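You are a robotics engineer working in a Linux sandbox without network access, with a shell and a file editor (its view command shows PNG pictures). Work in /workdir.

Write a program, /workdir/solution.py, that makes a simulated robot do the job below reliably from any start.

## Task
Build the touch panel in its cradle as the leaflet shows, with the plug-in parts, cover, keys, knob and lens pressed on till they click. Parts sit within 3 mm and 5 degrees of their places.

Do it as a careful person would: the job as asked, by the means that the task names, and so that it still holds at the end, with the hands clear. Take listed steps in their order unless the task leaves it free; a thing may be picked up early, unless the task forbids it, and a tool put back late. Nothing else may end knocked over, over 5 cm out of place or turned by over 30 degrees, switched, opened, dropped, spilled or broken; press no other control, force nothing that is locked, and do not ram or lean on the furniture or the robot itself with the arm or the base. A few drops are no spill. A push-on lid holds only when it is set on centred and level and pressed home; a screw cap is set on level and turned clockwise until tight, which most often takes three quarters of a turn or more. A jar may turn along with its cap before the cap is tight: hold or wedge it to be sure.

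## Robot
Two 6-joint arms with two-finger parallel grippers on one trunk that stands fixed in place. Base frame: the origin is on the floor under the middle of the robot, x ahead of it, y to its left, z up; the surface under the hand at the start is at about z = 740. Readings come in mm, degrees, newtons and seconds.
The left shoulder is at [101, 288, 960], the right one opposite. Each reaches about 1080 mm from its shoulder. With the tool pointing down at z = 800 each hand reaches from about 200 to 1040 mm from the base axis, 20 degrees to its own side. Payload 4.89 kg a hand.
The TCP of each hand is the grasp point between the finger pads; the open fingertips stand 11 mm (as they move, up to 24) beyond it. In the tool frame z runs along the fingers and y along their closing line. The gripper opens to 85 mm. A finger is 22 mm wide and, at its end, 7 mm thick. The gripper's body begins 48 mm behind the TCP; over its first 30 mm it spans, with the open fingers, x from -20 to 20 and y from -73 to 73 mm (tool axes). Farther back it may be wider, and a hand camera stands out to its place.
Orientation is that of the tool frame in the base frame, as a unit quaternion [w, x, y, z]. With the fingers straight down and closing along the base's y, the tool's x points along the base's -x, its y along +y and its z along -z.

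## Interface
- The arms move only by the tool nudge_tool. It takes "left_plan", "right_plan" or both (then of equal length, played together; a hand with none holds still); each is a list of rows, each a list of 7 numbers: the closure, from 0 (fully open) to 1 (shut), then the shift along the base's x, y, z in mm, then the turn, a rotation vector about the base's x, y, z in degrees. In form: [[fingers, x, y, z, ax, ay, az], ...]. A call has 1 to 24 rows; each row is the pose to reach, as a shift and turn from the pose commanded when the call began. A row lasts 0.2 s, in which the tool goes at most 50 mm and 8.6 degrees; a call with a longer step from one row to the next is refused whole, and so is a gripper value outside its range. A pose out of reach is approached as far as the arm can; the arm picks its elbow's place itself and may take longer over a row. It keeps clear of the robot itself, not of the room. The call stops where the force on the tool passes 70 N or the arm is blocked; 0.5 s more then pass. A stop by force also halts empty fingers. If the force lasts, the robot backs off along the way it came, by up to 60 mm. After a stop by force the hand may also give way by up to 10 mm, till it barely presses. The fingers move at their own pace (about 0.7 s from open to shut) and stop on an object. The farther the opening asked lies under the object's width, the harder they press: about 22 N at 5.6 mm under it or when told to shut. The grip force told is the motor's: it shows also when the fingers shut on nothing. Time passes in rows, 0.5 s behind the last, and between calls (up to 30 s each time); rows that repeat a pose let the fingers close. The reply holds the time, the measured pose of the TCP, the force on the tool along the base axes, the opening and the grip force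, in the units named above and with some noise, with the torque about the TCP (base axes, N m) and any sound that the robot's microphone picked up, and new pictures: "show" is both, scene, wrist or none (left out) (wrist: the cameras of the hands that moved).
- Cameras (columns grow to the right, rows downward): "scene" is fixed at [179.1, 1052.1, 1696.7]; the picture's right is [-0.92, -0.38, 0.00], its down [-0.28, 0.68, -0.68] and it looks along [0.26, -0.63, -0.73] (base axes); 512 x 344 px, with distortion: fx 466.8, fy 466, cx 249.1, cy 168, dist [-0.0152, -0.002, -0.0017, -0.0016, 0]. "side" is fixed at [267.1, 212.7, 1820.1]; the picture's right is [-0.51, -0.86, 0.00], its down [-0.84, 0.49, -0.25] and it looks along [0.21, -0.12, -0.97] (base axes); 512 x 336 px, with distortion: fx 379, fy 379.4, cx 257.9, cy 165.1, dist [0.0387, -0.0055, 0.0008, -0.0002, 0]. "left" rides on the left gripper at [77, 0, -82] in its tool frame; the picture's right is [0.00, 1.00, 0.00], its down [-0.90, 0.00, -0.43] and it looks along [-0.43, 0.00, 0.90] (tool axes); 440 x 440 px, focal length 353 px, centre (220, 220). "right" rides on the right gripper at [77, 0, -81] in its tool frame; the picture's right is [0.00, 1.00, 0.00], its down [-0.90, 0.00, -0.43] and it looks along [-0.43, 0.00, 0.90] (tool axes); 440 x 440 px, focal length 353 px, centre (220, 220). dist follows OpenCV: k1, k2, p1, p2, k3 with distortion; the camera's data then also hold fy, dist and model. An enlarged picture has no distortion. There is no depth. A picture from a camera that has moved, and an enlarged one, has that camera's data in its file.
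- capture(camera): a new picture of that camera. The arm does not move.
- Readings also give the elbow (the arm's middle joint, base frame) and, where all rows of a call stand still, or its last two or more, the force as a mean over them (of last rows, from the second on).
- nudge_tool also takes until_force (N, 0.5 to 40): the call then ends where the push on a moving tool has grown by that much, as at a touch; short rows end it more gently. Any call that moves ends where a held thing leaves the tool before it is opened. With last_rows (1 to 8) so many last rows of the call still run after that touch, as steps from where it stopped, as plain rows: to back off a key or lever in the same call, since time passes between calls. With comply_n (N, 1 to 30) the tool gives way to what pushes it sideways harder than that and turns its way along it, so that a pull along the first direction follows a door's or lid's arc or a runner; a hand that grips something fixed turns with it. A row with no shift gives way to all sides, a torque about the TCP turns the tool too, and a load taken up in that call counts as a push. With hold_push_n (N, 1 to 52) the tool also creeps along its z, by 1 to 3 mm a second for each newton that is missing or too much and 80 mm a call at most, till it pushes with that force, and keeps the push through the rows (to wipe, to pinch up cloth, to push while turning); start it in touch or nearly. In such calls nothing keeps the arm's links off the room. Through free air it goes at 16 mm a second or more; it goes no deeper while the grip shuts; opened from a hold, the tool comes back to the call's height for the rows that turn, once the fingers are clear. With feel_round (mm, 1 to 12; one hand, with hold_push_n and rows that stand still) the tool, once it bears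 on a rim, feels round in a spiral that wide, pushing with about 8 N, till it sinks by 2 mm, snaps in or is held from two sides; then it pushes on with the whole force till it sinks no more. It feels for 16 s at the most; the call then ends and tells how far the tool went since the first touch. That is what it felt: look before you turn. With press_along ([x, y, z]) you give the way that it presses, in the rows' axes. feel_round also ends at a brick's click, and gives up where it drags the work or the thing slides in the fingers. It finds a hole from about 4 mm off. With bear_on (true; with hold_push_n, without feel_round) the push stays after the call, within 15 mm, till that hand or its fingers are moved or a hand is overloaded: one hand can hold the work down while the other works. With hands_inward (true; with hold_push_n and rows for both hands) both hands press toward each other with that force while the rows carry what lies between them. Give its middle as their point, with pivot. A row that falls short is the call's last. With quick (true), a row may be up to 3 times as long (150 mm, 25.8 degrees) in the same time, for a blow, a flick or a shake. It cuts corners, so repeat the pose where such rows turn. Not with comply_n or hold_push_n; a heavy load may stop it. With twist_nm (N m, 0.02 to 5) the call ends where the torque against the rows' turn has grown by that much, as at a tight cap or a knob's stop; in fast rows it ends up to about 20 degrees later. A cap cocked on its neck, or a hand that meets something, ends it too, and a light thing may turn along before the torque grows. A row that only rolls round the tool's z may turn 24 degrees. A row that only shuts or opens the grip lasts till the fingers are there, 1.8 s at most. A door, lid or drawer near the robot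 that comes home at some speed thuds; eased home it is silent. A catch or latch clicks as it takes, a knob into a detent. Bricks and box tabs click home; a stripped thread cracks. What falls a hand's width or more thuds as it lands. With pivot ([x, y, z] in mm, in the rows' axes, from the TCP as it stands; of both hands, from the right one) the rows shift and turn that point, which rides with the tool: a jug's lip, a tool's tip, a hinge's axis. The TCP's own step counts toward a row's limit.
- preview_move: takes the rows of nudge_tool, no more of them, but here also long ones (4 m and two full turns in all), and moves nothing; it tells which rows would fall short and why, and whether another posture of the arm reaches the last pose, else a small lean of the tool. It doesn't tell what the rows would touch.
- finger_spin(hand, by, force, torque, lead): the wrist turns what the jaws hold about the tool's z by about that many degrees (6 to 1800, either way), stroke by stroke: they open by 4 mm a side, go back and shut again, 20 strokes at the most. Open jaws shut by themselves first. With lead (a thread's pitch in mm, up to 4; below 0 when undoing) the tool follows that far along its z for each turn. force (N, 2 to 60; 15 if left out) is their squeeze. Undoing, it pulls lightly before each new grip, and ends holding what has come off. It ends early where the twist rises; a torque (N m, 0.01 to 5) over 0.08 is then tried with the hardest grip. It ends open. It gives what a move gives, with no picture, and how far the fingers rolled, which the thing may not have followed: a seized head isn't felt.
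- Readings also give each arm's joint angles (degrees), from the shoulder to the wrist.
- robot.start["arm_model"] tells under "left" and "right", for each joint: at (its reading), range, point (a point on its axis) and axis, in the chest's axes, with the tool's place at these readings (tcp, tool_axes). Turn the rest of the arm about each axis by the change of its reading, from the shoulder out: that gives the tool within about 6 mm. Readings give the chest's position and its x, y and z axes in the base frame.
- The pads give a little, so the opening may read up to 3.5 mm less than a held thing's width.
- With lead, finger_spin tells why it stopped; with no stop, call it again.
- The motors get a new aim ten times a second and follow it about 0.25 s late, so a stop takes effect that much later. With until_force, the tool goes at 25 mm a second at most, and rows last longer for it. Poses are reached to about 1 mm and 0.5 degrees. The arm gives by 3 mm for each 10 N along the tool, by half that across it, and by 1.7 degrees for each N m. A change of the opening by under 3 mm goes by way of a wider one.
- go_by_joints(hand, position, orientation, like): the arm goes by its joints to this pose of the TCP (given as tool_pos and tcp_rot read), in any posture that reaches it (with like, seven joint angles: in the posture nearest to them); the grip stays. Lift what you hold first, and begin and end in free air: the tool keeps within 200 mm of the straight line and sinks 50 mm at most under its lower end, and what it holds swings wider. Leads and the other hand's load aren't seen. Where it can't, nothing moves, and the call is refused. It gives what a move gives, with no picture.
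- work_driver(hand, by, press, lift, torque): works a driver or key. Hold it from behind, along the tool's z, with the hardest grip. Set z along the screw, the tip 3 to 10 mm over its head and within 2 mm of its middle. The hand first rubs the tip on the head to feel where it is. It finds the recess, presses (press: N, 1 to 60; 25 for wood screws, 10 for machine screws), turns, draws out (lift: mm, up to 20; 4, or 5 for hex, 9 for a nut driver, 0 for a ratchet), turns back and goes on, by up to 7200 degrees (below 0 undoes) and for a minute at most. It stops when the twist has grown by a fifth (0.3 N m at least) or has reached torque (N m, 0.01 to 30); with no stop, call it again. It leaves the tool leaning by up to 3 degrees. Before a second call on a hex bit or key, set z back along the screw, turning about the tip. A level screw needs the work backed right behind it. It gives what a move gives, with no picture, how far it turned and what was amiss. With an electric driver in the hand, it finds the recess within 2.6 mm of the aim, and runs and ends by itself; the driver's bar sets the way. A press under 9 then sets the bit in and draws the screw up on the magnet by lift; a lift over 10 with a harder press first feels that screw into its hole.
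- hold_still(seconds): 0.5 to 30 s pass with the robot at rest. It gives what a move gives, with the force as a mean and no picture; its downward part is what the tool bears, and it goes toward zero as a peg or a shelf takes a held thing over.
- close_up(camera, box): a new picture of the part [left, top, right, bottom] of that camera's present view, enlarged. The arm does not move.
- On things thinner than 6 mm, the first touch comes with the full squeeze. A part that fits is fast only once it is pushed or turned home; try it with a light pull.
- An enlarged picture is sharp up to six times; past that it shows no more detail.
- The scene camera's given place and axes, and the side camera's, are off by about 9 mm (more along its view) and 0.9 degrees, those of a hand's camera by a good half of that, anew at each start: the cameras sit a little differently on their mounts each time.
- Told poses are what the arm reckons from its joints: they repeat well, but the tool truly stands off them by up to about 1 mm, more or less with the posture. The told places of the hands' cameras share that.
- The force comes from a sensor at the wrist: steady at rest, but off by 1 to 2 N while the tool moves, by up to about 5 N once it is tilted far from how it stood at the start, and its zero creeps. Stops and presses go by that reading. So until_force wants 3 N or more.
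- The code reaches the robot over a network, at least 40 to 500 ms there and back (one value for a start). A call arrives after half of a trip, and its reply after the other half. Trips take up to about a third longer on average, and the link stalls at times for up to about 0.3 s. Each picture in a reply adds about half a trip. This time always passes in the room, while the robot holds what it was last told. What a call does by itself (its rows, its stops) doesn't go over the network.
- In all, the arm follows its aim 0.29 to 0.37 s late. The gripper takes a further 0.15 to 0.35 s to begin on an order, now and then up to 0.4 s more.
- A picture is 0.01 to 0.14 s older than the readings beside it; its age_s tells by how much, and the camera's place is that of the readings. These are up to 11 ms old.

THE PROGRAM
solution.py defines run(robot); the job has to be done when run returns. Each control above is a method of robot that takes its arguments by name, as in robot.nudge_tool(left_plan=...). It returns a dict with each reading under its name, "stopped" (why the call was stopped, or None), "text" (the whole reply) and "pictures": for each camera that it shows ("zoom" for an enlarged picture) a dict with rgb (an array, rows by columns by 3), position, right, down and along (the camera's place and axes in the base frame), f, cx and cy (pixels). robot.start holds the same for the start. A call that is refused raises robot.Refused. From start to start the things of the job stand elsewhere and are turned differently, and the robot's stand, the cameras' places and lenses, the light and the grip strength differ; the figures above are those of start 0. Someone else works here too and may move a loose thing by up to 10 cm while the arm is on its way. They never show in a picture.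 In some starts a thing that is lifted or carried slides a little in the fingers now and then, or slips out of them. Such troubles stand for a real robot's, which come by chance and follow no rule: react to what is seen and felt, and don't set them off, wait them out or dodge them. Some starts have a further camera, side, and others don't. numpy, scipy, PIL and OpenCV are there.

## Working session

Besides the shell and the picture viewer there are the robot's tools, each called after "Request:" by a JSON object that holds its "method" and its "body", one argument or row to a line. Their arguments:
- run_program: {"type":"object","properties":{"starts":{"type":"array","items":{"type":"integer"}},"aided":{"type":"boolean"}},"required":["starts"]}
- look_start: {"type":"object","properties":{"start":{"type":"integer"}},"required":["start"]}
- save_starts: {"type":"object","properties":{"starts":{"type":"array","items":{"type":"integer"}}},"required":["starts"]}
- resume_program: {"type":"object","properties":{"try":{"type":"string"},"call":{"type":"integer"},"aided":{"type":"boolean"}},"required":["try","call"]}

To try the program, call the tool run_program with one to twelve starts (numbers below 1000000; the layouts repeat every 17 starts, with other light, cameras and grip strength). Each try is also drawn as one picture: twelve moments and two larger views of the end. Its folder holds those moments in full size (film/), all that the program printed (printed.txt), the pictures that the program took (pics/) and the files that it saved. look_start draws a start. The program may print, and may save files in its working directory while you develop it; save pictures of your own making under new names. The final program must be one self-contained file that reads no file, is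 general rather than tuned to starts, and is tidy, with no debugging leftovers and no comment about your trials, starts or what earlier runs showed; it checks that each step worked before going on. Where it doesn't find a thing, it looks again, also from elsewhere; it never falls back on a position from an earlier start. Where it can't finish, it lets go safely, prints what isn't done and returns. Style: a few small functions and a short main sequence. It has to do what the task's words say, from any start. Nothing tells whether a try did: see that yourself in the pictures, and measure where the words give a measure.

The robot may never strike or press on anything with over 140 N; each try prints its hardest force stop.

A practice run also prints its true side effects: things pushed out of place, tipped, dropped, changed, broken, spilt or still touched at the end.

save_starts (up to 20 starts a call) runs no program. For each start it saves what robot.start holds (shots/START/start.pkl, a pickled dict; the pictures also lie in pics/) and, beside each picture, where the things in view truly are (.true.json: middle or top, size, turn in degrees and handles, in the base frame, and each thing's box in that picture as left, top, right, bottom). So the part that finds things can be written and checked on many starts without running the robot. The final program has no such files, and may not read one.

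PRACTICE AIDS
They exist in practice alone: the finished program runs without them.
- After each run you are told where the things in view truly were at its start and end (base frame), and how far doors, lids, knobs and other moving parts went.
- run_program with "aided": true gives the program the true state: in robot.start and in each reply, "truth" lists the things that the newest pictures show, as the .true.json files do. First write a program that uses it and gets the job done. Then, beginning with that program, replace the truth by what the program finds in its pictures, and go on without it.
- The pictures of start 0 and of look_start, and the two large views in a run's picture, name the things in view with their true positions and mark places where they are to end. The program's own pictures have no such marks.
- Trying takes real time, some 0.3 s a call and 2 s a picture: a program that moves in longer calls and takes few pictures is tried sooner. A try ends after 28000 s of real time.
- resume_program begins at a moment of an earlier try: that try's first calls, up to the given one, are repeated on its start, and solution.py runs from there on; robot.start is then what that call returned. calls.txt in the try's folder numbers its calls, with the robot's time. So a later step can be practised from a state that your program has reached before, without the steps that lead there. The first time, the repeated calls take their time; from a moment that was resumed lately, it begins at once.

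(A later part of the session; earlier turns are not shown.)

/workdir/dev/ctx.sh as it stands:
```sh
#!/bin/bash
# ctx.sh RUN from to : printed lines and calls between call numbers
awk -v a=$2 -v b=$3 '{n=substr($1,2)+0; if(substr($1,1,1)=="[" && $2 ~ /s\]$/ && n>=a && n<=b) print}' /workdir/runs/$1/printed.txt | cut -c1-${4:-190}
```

```bash
cd /workdir && head -c 29000 src/e_job.py
```

```text
# ---------------------------------------------------------------- the bench

TRAVEL = 135.0              # height of an empty hand over the bench between places
CLOSE_FIT = (1.5, 1, 1, 0.7, 0.5, 0.3, 0.3)     # how far edges are sought in close views, round by round
SURE = 2                    # the promise of a place where a part was last seen or left


def feel_cradle(hand, cradle):
    """The cradle's pose, with its height found by a touch of the fingertips."""
    place = min((cradle @ pose(*c * (50, 25)) for c in CORNERS), key=hand.distance)
    over = pose(*place[:2, 3], BENCH_Z + TRAVEL, az=yaw_of(hand.aim))
    hand.go(over, raised(over, 52 - TRAVEL), opening=20, rest=2)
    if not hand.push_down(32, 4, 1.5):
        raise Setback("the cradle wasn't felt")
    level = hand.at[2, 3] - tip_reach(hand.opening) - CRADLE.height
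    hand.go(over)
    return pose(*cradle[:2, 3], level, az=yaw_of(cradle))


def calibrate(hand, cradle):
    """Finds how the hand's camera truly sits, and where the cradle is for this hand."""
    views = [hand.view_from_above(raised(cradle, 10), height, None, hand.heading(cradle) + turn, slant)
             for turn, height, slant in ((0, 330, 15), (0, 210, 28), (-70, 230, 10), (-140, 260, 25),
                                         (70, 280, 30), (140, 220, 15))]
    cradle = snap(CRADLE.shape, views[:1], cradle, (15, 15, 10, 0, 0, 3))
    seen = [snap(CRADLE.shape, [v], cradle, (18, 18, 6, 0, 0, 2)) for v in views]
    seen = [fit(CRADLE.shape, [v], T, (5, 5, 5, 1, 1, 1)) for v, T in zip(views, seen)]
    good = [(v, T) for v, T in zip(views, seen) if support(CRADLE.shape, v, T) > 0.5]
    if len(good) < 4:
        raise Setback("the cradle doesn't show clearly")
    cradle = feel_cradle(hand, cradle)
    rough, before, x = cradle, hand.mount, np.zeros(12)
    for reach in (None, None, None, 2, 1.5, 1, 1, 0.7, 0.7):
        rows, misfits, weights = [], [], []
        for view, T in good:
            if reach:
                points, slopes, misfit, weight = edge_equations(CRADLE.shape, view, cradle, reach)
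            else:
                corners = np.repeat(outline(CRADLE.size, 10), 3, 0)
                points, slopes, weight = apply(cradle, corners), np.tile(np.eye(3), (4, 1)), np.ones(12)
                misfit = ((apply(view.camera @ inv(view.hand_at @ before) @ T, corners) - points) * slopes).sum(1)
            rows.append(np.c_[twist_rows(points, slopes, cradle), -twist_rows(points, slopes, view.camera)])
            misfits.append(misfit)
            weights.append(weight)
        x = improved(x, *map(np.concatenate, (rows, misfits, weights)),
                     (20, 20, 0, 0.03, 0.03, 3, 8, 8, 8, 1, 1, 1))
        cradle, hand.mount = rough @ pose(*x[:6]), before @ pose(*x[6:])
    hand.cradle = cradle
    log('calib', hand.name, x.round(2), cradle[:3, 3].round(2), [round(support(CRADLE.shape, v, cradle), 2) for v in views])


class Bench:
    """Both hands and what they have seen."""

    def __init__(self, robot):
        self.hands = [Hand(robot, "left"), Hand(robot, "right")]
        self.hand = self.hands[0]           # the one at work
        self.views, self.surveys = [], 0
        self.leads = {}                     # for each kind, where to look for it
        self.built = {CRADLE: np.eye(4)}    # poses of the parts put in, from the cradle
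        self.done = []                      # the steps
        self.misses = []                    # hand poses in which this step's part wasn't caught
        self.unable = None                  # the hand that found no grasp of it
        self.upset = set()                  # kinds of which a part may have fallen over
        self.vacant = None                  # where the part in hand lay on the bench

    def take(self, hand):
        """Gets the other hand out of this one's way."""
        for other in self.hands:
            if other is not hand:
                self.park(other)
        self.hand = hand
        return hand

    def park(self, hand):
        parked = pose(*hand.base + (330, hand.side * 270), BENCH_Z + 320, az=hand.side * 30)
        if norm(step_between(hand.aim, parked)) > 10:
            hand.go(parked)

    def host(self, step):
        return self.hand.cradle @ self.built[step.host]

    def target(self, step):
        return self.host(step) @ step.seat

    @property
    def level(self):
        return self.hand.cradle[2, 3]

    def in_cradle(self, T):
        return (np.abs((inv(self.hand.cradle) @ T)[:2, 3]) < np.array(CRADLE.size) / 2 - 3).all()

    def loose(self, leads):
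        return [s for s in leads if not self.in_cradle(s[1])]

    def seated(self, kind):
        return [self.target(step) for step in self.done if step.kind is kind]

    def survey(self):
        """Pictures the whole bench from above, each time from other places."""
        dx, dy = ((0, 0), (100, 130), (-50, -110))[self.surveys % 3]
        self.views, self.leads, self.surveys = [], {}, self.surveys + 1
        for hand, columns in zip(self.hands[::-1], ((-450, -170), (670, 390, 110))):
            self.take(hand)
            stops = [(590, y) for y in columns] + [(330, y) for y in columns[::-1]]
            views = []
            for x, y in stops:
                hand.move(pose(x + dx, y + dy, BENCH_Z + 320), opening=FULL_OPENING, rest=1)
                views.append(hand.look())
            hand.mat = bench_colour(np.concatenate([v.colours_ahead() for v in views]), hand.mat)
            self.views += views

    def candidates(self, kind):
        if kind not in self.leads:
            self.leads[kind] = self.loose(likely_places(kind, self.views))
        return self.leads[kind]

    def expect(self, kind, T):
        self.candidates(kind).insert(0, (SURE, T))

    def forget(self, kind, T):
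        self.leads[kind] = [s for s in self.candidates(kind) if apart(s[1], T) > 15]

    def missing_clicks(self, steps):
        return sum(step.kind.clicks for step in steps) - sum(hand.clicks for hand in self.hands)


def likely_places(kind, views):
    """Where the views show something like this kind of part, as (likeness, pose), the best first."""
    count = {SPACER: 7, RELAY: 3}.get(kind, 2)
    places = []
    for merit, T in sorted((s for v in views for s in sightings(kind, v, BENCH_Z, count)), key=lambda s: -s[0]):
        if merit > 0.2 and all(apart(T, U) > 15 for _, U in places):
            places.append((merit, T))
    log('leads', kind.name, [(round(m, 2), T[:2, 3].round().tolist()) for m, T in places[:7]])
    return places


def find_cradle(bench):
    bench.survey()
    merit, cradle = next(iter(likely_places(CRADLE, bench.views)), (0, None))
    if merit < 0.3:
        raise Setback("the cradle isn't in sight")
    label = np.array([(x, -71, 10) for x in range(-18, 19)])
    cradle = max((cradle, cradle @ pose(az=180)), key=lambda T: sum(
        v.sample(v.colours["white"], apply(T, label)).sum() for v in bench.views))
    for hand in bench.hands:
        calibrate(bench.take(hand), cradle)
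        cradle = hand.cradle
    return True


# ---------------------------------------------------------------- finding a part

def study(bench, kind, rough):
    """Looks from three sides at a part that may lie aslant; returns its likeness, its pose and the views."""
    if kind.small:
        rough = pose(*kind.middle(rough)[:3, 3])
        views = bench.hand.views_round(rough, 210, 50, 30)
        guesses = kind.lies(*lumps(kind, views, levelled(rough, bench.level), 25, bench.seated(kind)))
    else:
        views = bench.hand.views_round(levelled(rough), 270, kind.radius + 45, 20)
        guesses = [raised(rough, 5) @ pose(ax=ax, ay=ay) for ax, ay in product((-10, 0, 10), (-7, 0, 7))]
    keep(what='study', kind=kind.name, rough=rough)
    merit, T = best_pose(kind, views, guesses)
    if tilt_of(T) < (8 if kind.small else 1.5):
        T = raised(levelled(kind.middle(T)), -kind.height / 2)
    on_bench = kind.resting(T, bench.level)
    log('study', kind.name, round(merit, 2), show(T), round(T[2, 3] - on_bench[2, 3], 1))
    merit += 0.1 if kind is GLASS else -0.1 * kind.small
    return merit, on_bench if T[2, 3] < on_bench[2, 3] + 2 else T, views


def inspect(bench, kind, rough):
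    """Looks closely where a part should lie; returns its likeness, its pose and the views."""
    if bench.in_cradle(rough) or kind.small and kind in bench.upset:
        return study(bench, kind, rough)
    height, radius, slant = (220, 70, 12) if kind.small else (270, kind.radius + 45, 18)
    view = bench.hand.view_from_above(kind.middle(levelled(rough, bench.level)), height, radius, slant=slant)
    found = bench.loose(sightings(kind, view, bench.level))
    log('inspect', kind.name, [(round(m, 2), T[:2, 3].round(1).tolist()) for m, T in found])
    merit, T = max(found, key=lambda s: s[0] - apart(s[1], rough) / 400, default=(0, None))
    if merit > 0.2 and (merit < 0.75 or kind in (DISPLAY, GLASS, *bench.upset)):
        merit, T, views = study(bench, kind, T)
        return merit, T, [view, *views]
    return merit, T, [view]


def search_round(bench, kind, place):
    """Leads to a part that was moved or fell near this place."""
    place = levelled(place, bench.level)
    views = bench.hand.views_round(place, 380, None, 25)
    leads = bench.loose(likely_places(kind, views))
    if kind.small and kind in bench.upset:
        leads += [(0.64, raised(T, -kind.height / 2)) for T in lumps(kind, views, place, 220, bench.seated(kind), 6)]
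    log('search', [(round(m, 2), T[:3, 3].round().tolist()) for m, T in leads[-6:]])
    return leads


def find(bench, step):
    """A loose part for this step, seen from close by: its pose and the views of it."""
    kind, target = step.kind, bench.target(step)
    for least in (0.65, 0.58, 0.54):
        leads, tried = bench.candidates(kind), []
        while leads and len(tried) < 8:
            leads.sort(key=lambda s: 0.15 * all(h.shortfall(s[1]) + h.shortfall(target) for h in bench.hands) - s[0])
            promise, rough = leads.pop(0)
            if any(apart(rough, U) < 12 for U in tried):
                continue
            tried.append(rough)
            bench.take(min(bench.hands, key=lambda h: (
                h.shortfall(rough) + 150 * (h is bench.unable), max(h.distance(rough), h.distance(target)))))
            merit, T, views = inspect(bench, kind, rough)
            if merit > least:
                bench.expect(kind, T)
                return T, views
            if promise > 0.65:
                leads += search_round(bench, kind, rough)
        bench.survey()
    raise DeadEnd("it isn't in sight")


# ---------------------------------------------------------------- choosing a grasp

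@dataclass
class Grasp:
    cost: float
    at: np.ndarray          # the hand's pose on the part
    load: Load
    place: np.ndarray       # where it takes the part


def hand_on(T, grip, flip=0, lean=0):
    """The hand's pose when it holds a part at T by this grip."""
    x, y, tips, yaw, width = grip
    return T @ pose(x, y, tips + 3, az=yaw + flip) @ pose(ay=lean) @ pose(z=tip_reach(width) - 3)


def fallen(T):
    return tilt_of(T) > 20


def tip_level(H, opening):
    return apply(H, outline((22, opening + 14), -tip_reach(opening)))[:, 2].min()


def kept_above(H, opening, level):
    return raised(H, max(0, level - tip_level(H, opening)))


def at_travel(T):
    return raised(T, BENCH_Z + TRAVEL - T[2, 3])


class Room:
    """The free room round a part: the points through which some view shows the bench or the part."""

    def __init__(self, bench, kind, T, views):
        self.cradle = bench.hand.cradle
        self.masks = [(v, np.float32(v.colours["bench"] | v.silhouette(kind.shape, T, 2)))
                      for v in views + bench.views]

    def taken(self, points):
        in_build = (np.abs(apply(inv(self.cradle), points)) < (95, 65, 85)).all(-1)
        return np.maximum(1 - np.max([v.sample(mask, points) for v, mask in self.masks], 0), 0.9 * in_build)

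    def crowding(self, H, opening):
        """How much of the fingers, the camera and the wrist would stand in taken room."""
        rows = (((-11, -5, 0, 5, 11), 2, 0, 1), ((-11, -5, 0, 5, 11), 7, 0, 1), ((-8, 0, 8), 13, 6, 1),
                ((-15, 15), 4, 0, 0.3), ((-13, -5, 5, 13), 18, 6, 0.2), ((-17, 0, 17), 31, 38, 0.3),
                ((-100,), 10, 75, 0.7), ((-80, -100), 0, 100, 0.5), ((-38, 38), 10, 100, 0.5),
                ((-45, 45), 20, 165, 0.7), ((-55, 55), 30, 230, 1), ((-55, 55), 30, 300, 1))
        probes = np.array([(x, side * (opening / 2 + y), z - tip_reach(opening), weight)
                           for side in (-1, 1) for xs, y, z, weight in rows for x in xs])
        points = apply(H, probes[:, :3])
        return (self.taken(points) * probes[:, 3] * (points[:, 2] < BENCH_Z + 150)).sum()


def holds(hand, kind, T):
    """The ways to take a part: a cost, the grip, the part's pose as its like, and the hand's on that."""
    for turn, (rank, grip), flip, lean in product(
            np.arange(0, 360, kind.symmetry), enumerate(kind.grips), (0,) if kind.small else (0, 180),
            range(-175, 180, 10) if fallen(T) else (0, 12, -12, 25, -25, 38, -38)):
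        part, H = T @ pose(az=turn), hand_on(pose(), grip, flip, lean)
        if hand.may_lean(part @ H):
            yield 0.2 * rank + (8 * abs((part @ H)[2, 1]) if fallen(T) else abs(lean) / 5), grip, part, H


def strain(hand, H):
    """How awkward a pose of the hand is for its arm."""
    twist, beyond = abs(hand.twist(H)), hand.shortfall(H @ WRIST)
    return np.inf if twist > 168 or beyond > 25 else (twist / 150) ** 2 + beyond / 8 + 2 * (1 - H[2, 2]) ** 2


def grasps(bench, kind, T, room, places):
    """Each way to take a part to each of the places, with the fingertips clear at both ends."""
    hand, ground = bench.hand, kind.shape.heights(T).min() if kind.small else bench.level
    for (cost, (*_, tips, _, width), part, H), place in product(holds(hand, kind, T), places):
        to_seat = bench.in_cradle(place)
        if not hand.may_lean(place @ H) or to_seat and fallen(place @ H):
            continue
        there = kept_above(place @ H, width, place[2, 3] + tips if to_seat else bench.level + min(tips, 1.5))
        at = kept_above(part @ inv(place) @ there, width + 10, ground + 0.6)
        cost += strain(hand, at) + strain(hand, there) + abs(wrap(yaw_of(at) - yaw_of(there))) / 400
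        if np.isfinite(cost):
            cost += room.crowding(at, width + 10)
            cost += sum(2 + (apart(at, M) < 5) for M in bench.misses
                        if apart(at, M) < 35 and abs(wrap(yaw_of(at) - yaw_of(M), 180)) < 20)
            if not to_seat:
                patch = apply(levelled(kind.middle(place), bench.level), kind.patch(6))
                cost += room.crowding(there, width + 10) + 40 * room.taken(patch).mean()
            yield Grasp(cost, at, Load(kind, inv(at) @ part, width), place)


def choose_grasp(bench, kind, T, views, places):
    """The freest grasp that the arm can take to one of the places, or None."""
    options, refused = list(grasps(bench, kind, T, Room(bench, kind, T, views), places)), []
    while options and len(refused) < 30:
        options.sort(key=lambda g: g.cost + 0.3 * sum(g.at[:3, 2] @ H[:3, 2] > 0.995 for H in refused))
        grasp = options.pop(0)
        at, there = grasp.at, grasp.place @ inv(grasp.load.held)
        if bench.hand.can_go(at_travel(at), at, at_travel(at), at_travel(there), there):
            log('grasp', bench.hand.name, round(grasp.cost, 2), show(at), show(there), grasp.load.width, len(refused))
            return grasp
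        refused.append(at)
    return None


def free_spots(bench, kind, near):
    """Some bare spots of the bench round a place, and the view of them."""
    view = bench.hand.view_from_above(near, 380, slant=22)
    rings = np.concatenate([outline(2 * r, 0) for r in np.geomspace(6, kind.radius + 70, 14)])
    spots = [pose(x, y) @ near for x, y in product(range(-150, 151, 10), repeat=2)]
    merit = view.sample(view.colours["bench"], np.array([apply(P, rings) for P in spots])).mean(1)
    merit -= [apart(P, near) / 3000 + bench.hand.shortfall(P) / 100 for P in spots]
    chosen = []
    for index in np.argsort(-merit):
        if len(chosen) < 4 and all(apart(spots[index], P) > 45 for P in chosen):
            chosen.append(spots[index])
    return chosen, view


def grasp_to_bench(bench, kind, T, views):
    """A grasp that sets a fallen part more upright, or else takes it to where both hands reach."""
    between = pose(bench.hand.cradle[0, 3] - 100, 0, bench.level)
    as_it_lies = [pose(*-T[:3, 3]) @ T if fallen(T) else pose()]
    plans = [(between, as_it_lies)]
    if fallen(T):
        righted = [pose(ax=90) @ pose(az=a) for a in (0, 90, 180, 270)] if tilt_of(T) > 110 else [pose()]
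        plans.insert(0, (pose(*T[:2, 3], bench.level), righted))
    found = []
    for near, attitudes in plans:
        spots, view = free_spots(bench, kind, near)
        places = [kind.resting(spot @ pose(az=yaw) @ A @ pose(z=-kind.height / 2), bench.level)
                  for spot, yaw, A in product(spots, range(0, 360, 30), attitudes)]
        found += filter(None, [choose_grasp(bench, kind, T, views + [view], places)])
        if found and found[-1].cost < 4:
            break
    return min(found, key=lambda g: g.cost, default=None)


# ---------------------------------------------------------------- picking up and carrying

def over_top(hand, kind, T):
    """The hand's pose with its fingertips a little over the middle of a part's top."""
    top = levelled(kind.middle(T), kind.shape.heights(T).max() + tip_reach(0) + 8)
    return min((top @ pose(az=a) for a in (90, -90)), key=lambda H: abs(hand.twist(H)))


def rub(hand, kind, T, shifts):
    """Sets the fingertips lightly on a part and takes them through the shifts."""
    top = over_top(hand, kind, T)
    hand.go(at_travel(top), raised(top, 20), opening=0 if kind.small else 25, rest=2)
    if not (hand.push_down(18, 4, 4) or hand.push_down(30, 4, 1.5)):
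        raise Setback("its top wasn't felt")
    log('rub from', round(hand.at[2, 3] - top[2, 3] + 8, 1))
    hand.move(*[pose(*shift) @ hand.aim for shift in shifts], pace=4, hold_push_n=4)
    log('rub to', round(hand.at[2, 3] - top[2, 3] + 8, 1))
    hand.go(raised(hand.aim, 20), at_travel(hand.aim), pace=20)


def drag_clear(bench, kind, T):
    """Draws a part by its top onto a bare patch of the bench, where it lies flat and free."""
    hand, flat, top = bench.hand, levelled(kind.middle(T), bench.level), over_top(bench.hand, kind, T)
    view = hand.view_from_above(flat, 380, slant=22)
    bare = np.maximum(view.colours["bench"], 0.85 * view.silhouette(kind.shape, T, 2))

    def merit(shift):
        way = [view.sample(bare > 0, apply(flat, kind.patch(4)) + k * shift).mean() for k in (0.25, 0.5, 0.75)]
        end = view.sample(bare, apply(flat, kind.patch(24)) + shift).mean()
        downhill = T[:3, 2] @ unit(shift)
        return sum(way) / 2 + end + downhill / 4 - norm(shift) / 3000 - hand.shortfall(pose(*shift) @ flat) / 300

    shifts = sorted(np.concatenate([outline(2 * d, 0) for d in (40, 60, 80, 100)]), key=merit, reverse=True)
    shift = next((s for s in shifts[:25] if hand.can_go(at_travel(top), top, pose(*s - 15 * UP) @ top)), None)
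    if shift is None:
        raise Setback("it can't be drawn clear")
    log('DRAG', kind.name, shift.round(), round(merit(shift), 2))
    rub(hand, kind, T, [shift])
    bench.misses = []
    bench.forget(kind, T)
    bench.expect(kind, pose(*shift) @ flat)


def pick(bench, grasp):
    """Grips the part, if it still lies there, and looks how it sits in the fingers."""
    hand, at, load = bench.hand, grasp.at, grasp.load
    kind, T, hover = load.kind, at @ load.held, raised(at, 45)
    hand.go(at_travel(at), hover, opening=load.width + 10, rest=2)
    hand.settle(hover, 0.8)
    view = hand.look(kind.middle(T), kind.radius + 14)
    seen = fit(kind.shape, [view], T, (1, 1, 0.2, 0, 0, kind.angular), levelled(T))
    log('hover', step_between(T, seen).round(2), round(support(kind.shape, view, seen), 2), round(likeness(kind, view, seen), 2))
    if support(kind.shape, view, seen) < 0.4 or apart(T, seen) > 2.5:
        raise Setback("it doesn't lie there any more")
    bench.misses.append(at)
    to_bench = tip_level(at, load.width + 10) < bench.level + 1.6
    if hand.push_down(hand.at[2, 3] - at[2, 3] + 3.5 * to_bench, 4, 4):
        log('touch', step_between(hand.at, at).round(1))
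        hand.go(raised(hand.aim, 1.0))
        if hand.at[2, 3] - at[2, 3] > 3.5:
            raise Setback("something is in the way of the fingers")
    hand.set_opening(load.width - 12)
    log('gripped', hand.opening, load.width, step_between(hand.at, at).round(2))
    if not load.fills(hand.opening):
        bench.upset.add(kind)
        raise Setback("the fingers didn't close on it")
    bench.misses.pop()
    bench.forget(kind, T)
    x, _, z = (inv(hand.at) @ at)[:3, 3]
    view = hand.look(kind.middle(T), 30 if kind.small else 200)
    bench.vacant = fit(kind.shape, [view], hand.at @ pose(x, 0, z) @ load.held, (1, 1, 0, 0, 0, kind.angular / 2),
                       levelled(hand.at), reaches=CLOSE_FIT)
    hand.load = Load(kind, inv(hand.at) @ bench.vacant, hand.opening)
    log('ref', step_between(pose(x, 0, z) @ load.held, hand.load.held).round(2), round(support(kind.shape, view, bench.vacant), 2))


def see_held(hand):
    """Looks whether the part has slid down or swung in the fingers; returns the view."""
    kind, gripped = hand.load.kind, hand.at @ hand.load.as_gripped
    view = hand.look(kind.middle(gripped), 30 if kind.small else 200)
    pinch = levelled(hand.at @ pose(z=5 - tip_reach(hand.opening)))
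    spread = (0, 0.3, 2, 0, 0, 0) if kind.small else (0.5, 0.5, 3, 1, 5, 0.5)
    slid = snap(kind.shape, [view], raised(gripped, -3), (0, 0, 5, 0, 2 * spread[4], 0), pinch)
    stayed, slid = (fit(kind.shape, [view], T, spread, pinch, reaches=CLOSE_FIT) for T in (gripped, slid))
    log('held', [((step_between(hand.load.as_gripped, inv(hand.at) @ T)).round(1).tolist(), round(support(kind.shape, view, T), 2)) for T in (stayed, slid)])
    keep(what='held', kind=kind.name, held=hand.load.as_gripped)
    moved = support(kind.shape, view, slid) > support(kind.shape, view, stayed) + 0.06
    hand.load.held = inv(hand.at) @ (slid if moved else stayed)
    return view


def carry(bench, place):
    """Lifts the part just clear of all that stands on the bench, and takes it over the place."""
    hand, kind = bench.hand, bench.hand.load.kind
    clear = bench.level + (85 if COVER in bench.built else 70 if kind.small else 78)
    T = hand.at @ hand.load.held
    lift = kind.resting(T, clear)[2, 3] - T[2, 3]
    hand.go(raised(hand.aim, min(lift, 12)), pace=6)
    hand.go(raised(hand.aim, max(lift - 12, 0)), pace=20)
    see_held(hand)
    hand.go(kind.resting(place, clear) @ inv(hand.load.held), pace=22, rest=1)
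    see_held(hand)


def release(hand):
    """Opens the fingers a little and rises clear."""
    hand.load = None
    hand.set_opening(hand.opening + 7)
    hand.go(raised(hand.aim, 20), pace=8)
    hand.go(raised(hand.aim, max(0, BENCH_Z + TRAVEL - hand.aim[2, 3])))


def set_down(bench, place):
    hand, kind = bench.hand, bench.hand.load.kind
    carry(bench, place)
    goal = place @ inv(hand.load.held)
    if not hand.push_down(hand.at[2, 3] - goal[2, 3] - 6, 5, 5):
        hand.push_down(12, 4, 1)
    bench.expect(kind, place)
    bench.misses, bench.unable = [], None
    release(hand)


# ---------------------------------------------------------------- putting in

def press_home(hand, step, goal):
    """Lowers the part onto its seat; tells if it clicked or, if it has no catch, went all the way."""
    clicks = hand.clicks
    if step.entry > 12:
        hand.push_down(step.entry, 5, 2.5)
    for force in (5, 8, 12, 18) if step.kind.clicks else (5, 8):
        touched = hand.push_down(hand.at[2, 3] - goal[2, 3] + 4 + force / 2, force, 1.0)
        gap = hand.at[2, 3] - goal[2, 3]
        log('down', force, step_between(goal, hand.at).round(2), hand.clicks - clicks)
        if hand.clicks > clicks if step.kind.clicks else touched and gap < max(4, step.entry / 5):
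            return True
        if force >= 8 and gap > 3.5:
            break
    hand.go(raised(hand.aim, 2), pace=1)
    return hand.clicks > clicks and hand.push_down(8, 4, 1.0)


def put_in(bench, step, place):
    """Lines the part up with its seat in one picture and lowers it, again if it catches."""
    hand, host = bench.hand, bench.host(step)
    on_host = [(s.kind.shape, bench.target(s)) for s in bench.done if s.host is step.host]
    carry(bench, place)
    for nudge in ((0, 0), (0, 0), (1.2, 0), (-1.2, 0), (0, 1.2), (0, -1.2)):
        hand.go(raised(place @ inv(hand.load.held), step.entry + 9), pace=12, rest=2)
        view = see_held(hand)
        others = [(step.kind.shape, hand.at @ hand.load.held), *on_host]
        seen = fit(step.host.shape, [view], host, (0.7, 0.7, 0.1, 0, 0, 0.1), place, others, CLOSE_FIT)
        log('host', step_between(place, seen @ inv(host) @ place).round(2), round(support(step.host.shape, view, seen, others), 2), len(view.edges(step.host.shape, seen, others)[0]))
        goal = seen @ inv(host) @ place @ inv(hand.load.held) @ pose(*nudge)
        hand.settle(raised(goal, step.entry + 6))
        log('settled', step_between(goal, hand.at).round(2))
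        if press_home(hand, step, goal):
            return release(hand)
    raise Setback("it doesn't go into its seat")


def seen_in_place(bench, step):
    """Looks at the seat, from several sides if need be; tells if the part sits right."""
    hand, kind, target = bench.hand, step.kind, bench.target(step)
    turn = 2 * kind.angular
    for side in (0, 70, -140):
        view = hand.view_from_above(kind.middle(target), 200 if kind.small else 260, kind.radius + 12,
                                    yaw_of(hand.aim) + side, 20)
        T = fit(kind.shape, [view], target, (2, 2, 2, 1, 1, turn))
        off = step_between(target, T)
        log('CHECK', kind.name, off.round(2), round(support(kind.shape, view, T), 2), round(likeness(kind, view, T), 2))
        keep(what='check', kind=kind.name, target=target)
        if support(kind.shape, view, T) > 0.5 and norm(off[:2]) < 2 and abs(off[2]) < 3 and norm(off[3:]) < 2.5:
            bench.built[kind] = inv(hand.cradle) @ fit(kind.shape, [view], target, (2, 2, 0, 0, 0, turn))
            return True
    return False


def secure(bench, steps):
    """Presses the parts again, if one was heard to come loose, till it clicks back."""
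    hand = bench.hand
    closed = steps[-1].host is COVER or steps[-1].kind is COVER
    exposed = [s for s in steps if s.kind.clicks and (s.host is not BOARD) == closed]
    for lift, step in product((0, 4), sorted(exposed[::-1], key=lambda s: s.kind is not COVER)):
        if bench.missing_clicks(steps) <= 0:
            break
        log('SECURE', step.kind.name, lift)
        grip = step.kind.grips[0]
        at = min((hand_on(bench.target(step), grip, flip) for flip in (0, 180)), key=lambda H: abs(hand.twist(H)))
        hand.go(at_travel(at), raised(at, 16), opening=grip[4] + 8, rest=2)
        hand.settle(raised(at, 16))
        hand.push_down(14, 4, 3)
        hand.set_opening(grip[4] - 12)
        hand.go(raised(hand.aim, lift), pace=1)
        press_home(hand, step, raised(at, 2))
        release(hand)
    if bench.missing_clicks(steps) > 0:
        raise DeadEnd("something came loose and doesn't click back")
    return True


# ---------------------------------------------------------------- the job

def hemmed_in(bench, kind, T, grasp):
    """Tells if a part has to be drawn clear before the fingers can get a hold of it."""
    if bench.in_cradle(T):
        return False
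    if kind in (DISPLAY, GLASS):
        return grasp.cost > 3.5 or tip_level(inv(grasp.load.held), grasp.load.width) > kind.height - 3.6
    return kind.small and grasp.cost > 5 and len(bench.misses) % 3 == 2


def build(bench, step):
    """Finds a part and puts it in, or else makes it easier to take; tells if it is in."""
    kind = step.kind
    T, views = find(bench, step)
    spins = range(0, 360, max(int(kind.symmetry), 180 if step.host is COVER else 90))
    seats = [bench.target(step) @ pose(az=a) for a in spins if not fallen(T)]
    direct = choose_grasp(bench, kind, T, views, seats)
    grasp = direct or grasp_to_bench(bench, kind, T, views)
    if grasp is None:
        bench.unable = bench.hand
        raise Setback("no grasp of it is in reach")
    if hemmed_in(bench, kind, T, grasp):
        drag_clear(bench, kind, T)
        return False
    pick(bench, grasp)
    if not direct:
        set_down(bench, grasp.place)
        return False
    put_in(bench, step, grasp.place)
    if kind is GLASS:       #
```

```bash
cd /workdir && tail -c +28900 src/e_job.py; cat src/z_dev.py; cat dev/ed.py
```

```text
 grasp.place)
        return False
    put_in(bench, step, grasp.place)
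    if kind is GLASS:       # its guides are low: a small spiral lets it drop in where it rides on one
        rub(bench.hand, kind, grasp.place, np.concatenate([outline(d, 0)[::2] for d in (7.5, 3.5, 1.5)]))
    if not seen_in_place(bench, step) and not kind.clicks:
        bench.expect(kind, grasp.place)
        raise Setback("it doesn't sit right")
    return True


def let_go(bench):
    """Puts back what the hand still holds, or notes where it fell, and leaves the hand open and clear."""
    hand = bench.hand
    try:
        if hand.load:
            hand.go(hand.aim, rest=3)
            set_down(bench, bench.vacant)
    except Setback:
        if hand.load:
            log('LOST', hand.load.kind.name, show(hand.at @ hand.load.held), hand.opening)
            bench.upset.add(hand.load.kind)
            T = hand.load.kind.middle(hand.at @ hand.load.held)
            bench.expect(hand.load.kind, levelled(T, bench.level + 30 * bench.in_cradle(T)))
    release(hand)


def persist(bench, action, *arguments):
    """Repeats an action till it tells that it is done; tells if it was in the end."""
    for _ in range(10):
        try:
            if action(bench, *arguments):
                return True
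        except DeadEnd:
            break
        except (Setback, bench.hand.robot.Refused) as setback:
            log('SETBACK', setback)
            let_go(bench)
    return False


def run(robot):
    bench = Bench(robot)
    if persist(bench, find_cradle):
        for step in STEPS:
            log('=====', step.kind.name)
            bench.misses, bench.unable = [], None
            if not (persist(bench, build, step) and persist(bench, secure, bench.done + [step])):
                break
            bench.done.append(step)
    for hand in bench.hands:
        bench.park(hand)
    left = [step.kind.name for step in STEPS if step not in bench.done]
    log('RESULT', len(left), left[:1], bench.missing_clicks(bench.done))
    print("Not done: " + ", ".join(left) if left else "The touch panel is built.")
import time as _time, traceback as _tb, pickle as _pk
np.set_printoptions(suppress=True, linewidth=200, legacy='1.25')
_S = dict(n=0, t=0.0, views={})
_E = []
def log(*a):
    print(f"[{_S['n']} {_S['t']:.0f}s]", *a, flush=True)
    if a[0] in ('SETBACK', 'LOST', 'SECURE', 'RESULT', 'real'): _E.append(f"[{_S['n']}] " + ' '.join(map(str, a))[:90])
def show(T): return f"({T[0,3]:.1f} {T[1,3]:.1f} {T[2,3]:.1f} yaw {yaw_of(T):.1f} tilt {tilt_of(T):.1f})"
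class _Spy:
    def __init__(s, robot): s._r = robot; s.start = robot.start; s.Refused = robot.Refused; s.f = open('calls_full.txt', 'w')
    def __getattr__(s, name):
        def call(**k):
            r = getattr(s._r, name)(**k); _S['n'] += 1; _S['t'] = r.get('t', _S['t'])
            h = 'left' if 'left_plan' in k else 'right'
            extra = [l for l in r['text'].split('\n') if not l.startswith(('left_', 'right_', 'chest', 't:', 'left joints', 'right joints', 'stops so far'))]
            last = np.round(k[h + '_plan'][-1], 2).tolist() if h + '_plan' in k else ''
            print(_S['n'], _S['t'], name, h if last else '', len(k.get(h + '_plan', [])), last, {a: b for a, b in k.items() if 'plan' not in a}, '->', *([r.get(h + x) for x in ('_tool_pos', '_force', '_grip_width', '_gripper_force')] if 't' in r else []), extra, file=s.f, flush=True)
            for l in extra:
                if name == 'nudge_tool' and 'as much as was asked' not in l: log('   >>', l[:150])
            return r
        return call
_init = View.__init__
def _vinit(self, hand, picture):
    _init(self, hand, picture); self.n = _S['n']
    _S['views'][_S['n']] = dict(hand=hand.name, at=hand.at, opening=hand.opening, mount=hand.mount, mat=hand.mat, cradle=hand.cradle, position=picture['position'], f=picture['f'])
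View.__init__ = _vinit
def keep(**k): _S['views'].setdefault('keep', []).append(dict(n=_S['n'], **k))
_run = run
def run(robot):
    t0 = _time.time()
    try: _run(_Spy(robot))
    except Exception: print(_tb.format_exc()); log('RESULT', 'CRASH', _tb.format_exc().split('\n')[-2])
    _pk.dump(_S['views'], open('meta.pkl', 'wb'))
    log('real', round(_time.time() - t0), 'cpu', round(_time.process_time()))
    print('=' * 2100 + '\n' + '\n'.join(_E[-12:]))
class Ed:
    def __init__(s,f): s.f='/workdir/src/'+f+'.py'; s.s=open(s.f).read()
    def sub(s,a,b):
        assert a in s.s,a; s.s=s.s.replace(a,b); open(s.f,'w').write(s.s)
    def cut(s,a,b,new):
        i=s.s.index(a); j=s.s.index(b,i+1) if b else len(s.s); s.s=s.s[:i]+new+s.s[j:]; open(s.f,'w').write(s.s)
A,B,C,D,E=map(Ed,('a_geom','b_parts','c_vision','d_hand','e_job'))
```

```bash
cd /workdir && ls runs | tail -15; cat dev/c2.sh; grep -n "LOST\|SETBACK\|===== " runs/021_start18/printed.txt | cut -c1-160 | head -40
```

```text
018_start8
019_start12
020_start8
021_start11
021_start12
021_start15
021_start17
021_start18
021_start22
021_start25
021_start26
021_start27
021_start3
021_start30
021_start31
#!/bin/bash
/workdir/dev/ctx.sh $1 $2 $3 400 | grep -v "leads\|down 5\|poses" | sed -E 's/ +/ /g; s/ [0-9]+s\]/]/; s/, (-?0\.0, ){2}-?0\.0\]/]/g; s/, /,/g' | cut -c1-${4:-140}
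4:[67 109s] ===== back shell
18:[96 161s] ===== circuit board
32:[121 200s] ===== buzzer
47:[146 240s] ===== terminal block
62:[174 285s] ===== relay
77:[202 335s] ===== relay
91:[229 372s] ===== spacer
105:[255 417s] ===== spacer
118:[283 454s] ===== spacer
126:[298 479s] SETBACK it slipped in the fingers
127:[299 481s] LOST spacer (568.8 72.8 810.7 yaw 0.6 tilt 0.7) 0.0
145:[355 596s] ===== spacer
168:[424 723s] ===== display carrier
182:[454 779s] ===== display module
198:[491 854s] ===== cover glass
212:[521 921s] SETBACK it slipped in the fingers
213:[522 922s] LOST cover glass (623.7 12.0 803.1 yaw -90.2 tilt 0.1) 42.3
229:[568 1007s] ===== front cover
245:[596 1059s] ===== green key cap
260:[625 1105s] ===== yellow key cap
275:[651 1148s] ===== blue key cap
290:[675 1185s] ===== red key cap
305:[702 1226s] ===== lens
320:[730 1268s] ===== knob
339:[298] SETBACK it slipped in the fingers
340:[299] LOST spacer (568.8 72.8 810.7 yaw 0.6 tilt 0.7) 0.0
341:[521] SETBACK it slipped in the fingers
342:[522] LOST cover glass (623.7 12.0 803.1 yaw -90.2 tilt 0.1) 42.3
```

```bash
cd /workdir && sed -n 198,229p runs/021_start18/printed.txt | cut -c1-200; sed -n 510,524p runs/021_start18/calls_full.txt | cut -c1-330
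```

```text
[491 854s] ===== cover glass
[491 854s] leads cover glass [(0.89, [731.0, -398.0]), (0.68, [645.0, 405.0]), (0.63, [661.0, 406.0]), (0.52, [509.0, 274.0]), (0.51, [523.0, 173.0]), (0.46, [557.0, -60.0]), (0.46, [672.0, 201.0])]
[495 871s] inspect cover glass [(0.7, [727.9, -399.3])]
[504 885s] poses cover glass [(21.5, 0.84, 5, 1), (21.4, 0.84, 5, 1), (21.2, 0.83, 5, 1), (20.4, 0.8, 5, 1), (19.9, 0.78, 6, 1), (18.7, 0.73, 5, 1)]
[504 885s] study cover glass 0.84 (726.2 -398.5 744.9 yaw 175.2 tilt 5.0) 0.4
[505 885s] grasp right 0.42 (727.8 -398.6 763.2 yaw -4.8 tilt 5.0) (624.5 12.3 812.7 yaw 90.0 tilt 0.0) 54 0
[508 900s] hover [ 0.04  0.37 -0.13 -0.    0.    0.11] 0.78 0.77
[510 906s] gripped 54.0 54 [-0.48 -0.11  0.02  0.03  0.04 -0.17]
[511 906s] ref [-0.05  0.36 -0.   -0.    0.    0.04] 0.78
[514 909s] held [([0.2, 0.0, -0.5, -0.2, -0.4, -0.0], 0.76), ([0.2, 0.0, -0.4, -0.2, -0.4, -0.0], 0.76)]
[516 914s] held [([-0.1, -0.1, -0.0, -0.2, -0.1, 0.0], 0.83), ([-0.1, -0.1, -0.0, -0.2, -0.1, 0.0], 0.83)]
[518 916s] held [([0.4, -0.1, -0.9, -0.0, -0.8, -0.1], 0.89), ([0.4, -0.1, -0.9, -0.0, -0.8, -0.1], 0.89)]
[518 916s] host [-0.47 -0.28 -0.03  0.   -0.   -0.03] 0.86 386
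[521 921s]    >> stopped in row 2 (right hand): the held thing left the tool; the commanded pose is now the measured one
[521 921s] SETBACK it slipped in the fingers
[522 922s] LOST cover glass (623.7 12.0 803.1 yaw -90.2 tilt 0.1) 42.3
[536 947s] poses cover glass [(16.4, 0.63, 1, 1), (15.9, 0.6, 9, 1), (13.7, 0.52, 5, 1), (13.1, 0.5, 5, 1), (13.1, 0.51, 5, 1), (13.0, 0.51, 7, 1)]
[536 947s] study cover glass 0.63 (625.5 13.0 793.9 yaw -89.6 tilt 0.0) 53.6
[537 947s] grasp left 27.43 (625.5 13.0 812.7 yaw -89.6 tilt 0.0) (624.8 12.8 812.8 yaw -89.6 tilt 0.1) 54 0
[541 964s] hover [-0.13  0.51  0.06 -0.   -0.   -0.09] 0.83 0.79
[543 970s] gripped 54.0 54 [-0.17 -0.15 -0.69  0.24 -0.08  0.12]
[544 970s] ref [-0.39 -0.25  0.    0.   -0.    0.09] 0.66
[547 972s] held [([-0.5, 0.1, 0.1, 0.4, -0.2, 0.2], 0.78), ([-0.2, 0.2, -0.4, 0.3, -0.6, 0.1], 0.71)]
[549 974s] held [([-0.4, -0.0, -0.0, 0.3, -0.3, 0.1], 0.75), ([-0.2, 0.1, -0.5, 0.3, -0.6, -0.0], 0.68)]
[551 976s] held [([-0.3, -0.1, -0.1, 0.2, -0.4, 0.0], 0.87), ([-0.1, -0.0, -0.6, 0.2, -0.8, -0.1], 0.78)]
[551 976s] host [ 0.61  0.55  0.   -0.   -0.    0.09] 0.62 453
[555 981s] settled [-0.37  0.49  9.13 -0.26 -0.1  -0.29]
[556 985s] down 5 [-0.37  0.49  0.03 -0.26 -0.1  -0.29] 0
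[562 997s] rub from -0.1
[564 1004s] rub to -0.2
[568 1007s] CHECK cover glass [-0.06 -0.47 -0.52 -0.24 -0.03 -0.05] 0.66 0.56
[568 1007s] ===== front cover
510 905.5 nudge_tool right 3 [0.51, 0.0, 0.0, 0.0, 0.0, 0.0, 0.0] {} -> [728.3, -398.5, 763.2] [-0.4, 0.1, -0.7] 54.0 23.7 []
511 905.5 capture  0  {'camera': 'right'} -> ['taken']
512 907.1 nudge_tool right 3 [0.51, 0.0, 0.0, 12.0, 0.0, -0.0, 0.0] {} -> [728.0, -398.3, 775.0] [-0.2, -1.3, -1.4] 54.0 23.2 []
513 908.8 nudge_tool right 4 [0.51, 0.0, 0.0, 65.95, 0.0, 0.0, 0.0] {} -> [727.8, -398.5, 840.7] [-0.5, -0.4, -1.0] 54.0 23.5 []
514 908.8 capture  0  {'camera': 'right'} -> ['taken']
515 914.2 nudge_tool right 21 [0.51, -104.73, 412.47, -3.22, 4.06, -3.68, 94.89] {} -> [623.6, 14.1, 837.7] [-0.8, -0.6, -0.6] 54.0 23.3 []
516 914.2 capture  0  {'camera': 'right'} -> ['taken']
517 916.2 nudge_tool right 4 [0.51, -0.1, 0.24, -12.84, 0.28, -0.02, -0.09] {} -> [623.4, 13.7, 825.5] [-0.6, -0.5, -0.7] 54.0 23.5 []
518 916.2 capture  0  {'camera': 'right'} -> ['taken']
519 917.9 nudge_tool right 2 [0.51, 0.97, -1.29, -2.87, -0.85, -0.53, -0.14] {} -> [624.2, 13.3, 822.1] [-1.4, -0.5, -0.4] 54.0 23.4 []
520 919.1 nudge_tool right 2 [0.51, 0.17, -0.89, 0.53, 0.04, 0.2, -0.15] {} -> [625.1, 12.2, 822.9] [-0.7, -0.6, -1.2] 54.0 23.5 []
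521 920.6 nudge_tool right 2 [0.51, -0.73, 0.21, -0.27, -0.12, -0.12, 0.18] {} -> [624.0, 12.4, 823.0] [-1.4, -0.7, -0.9] 42.3 0.1 ['stopped in row 2 (right hand): the held thing left the tool; the commanded pose is now the measured one']
522 922.2 nudge_tool right 4 [0.51, 0.0, 0.0, 0.0, 0.0, 0.0, 0.0] {} -> [624.0, 12.4, 822.9] [-0.7, -0.5, -0.7] 42.3 0.1 []
523 924.1 nudge_tool right 3 [0.42, 0.0, 0.0, 0.0, 0.0, 0.0, 0.0] {} -> [624.0, 12.4, 822.9] [-1.1, -0.3, -0.9] 49.2 0.1 []
524 925.5 nudge_tool right 3 [0.42, 0.0, 0.0, 20.0, -0.0, -0.0, 0.0] {} -> [623.9, 12.3, 843.0] [-0.2, -0.3, -1.0] 49.2 0.0 []
```

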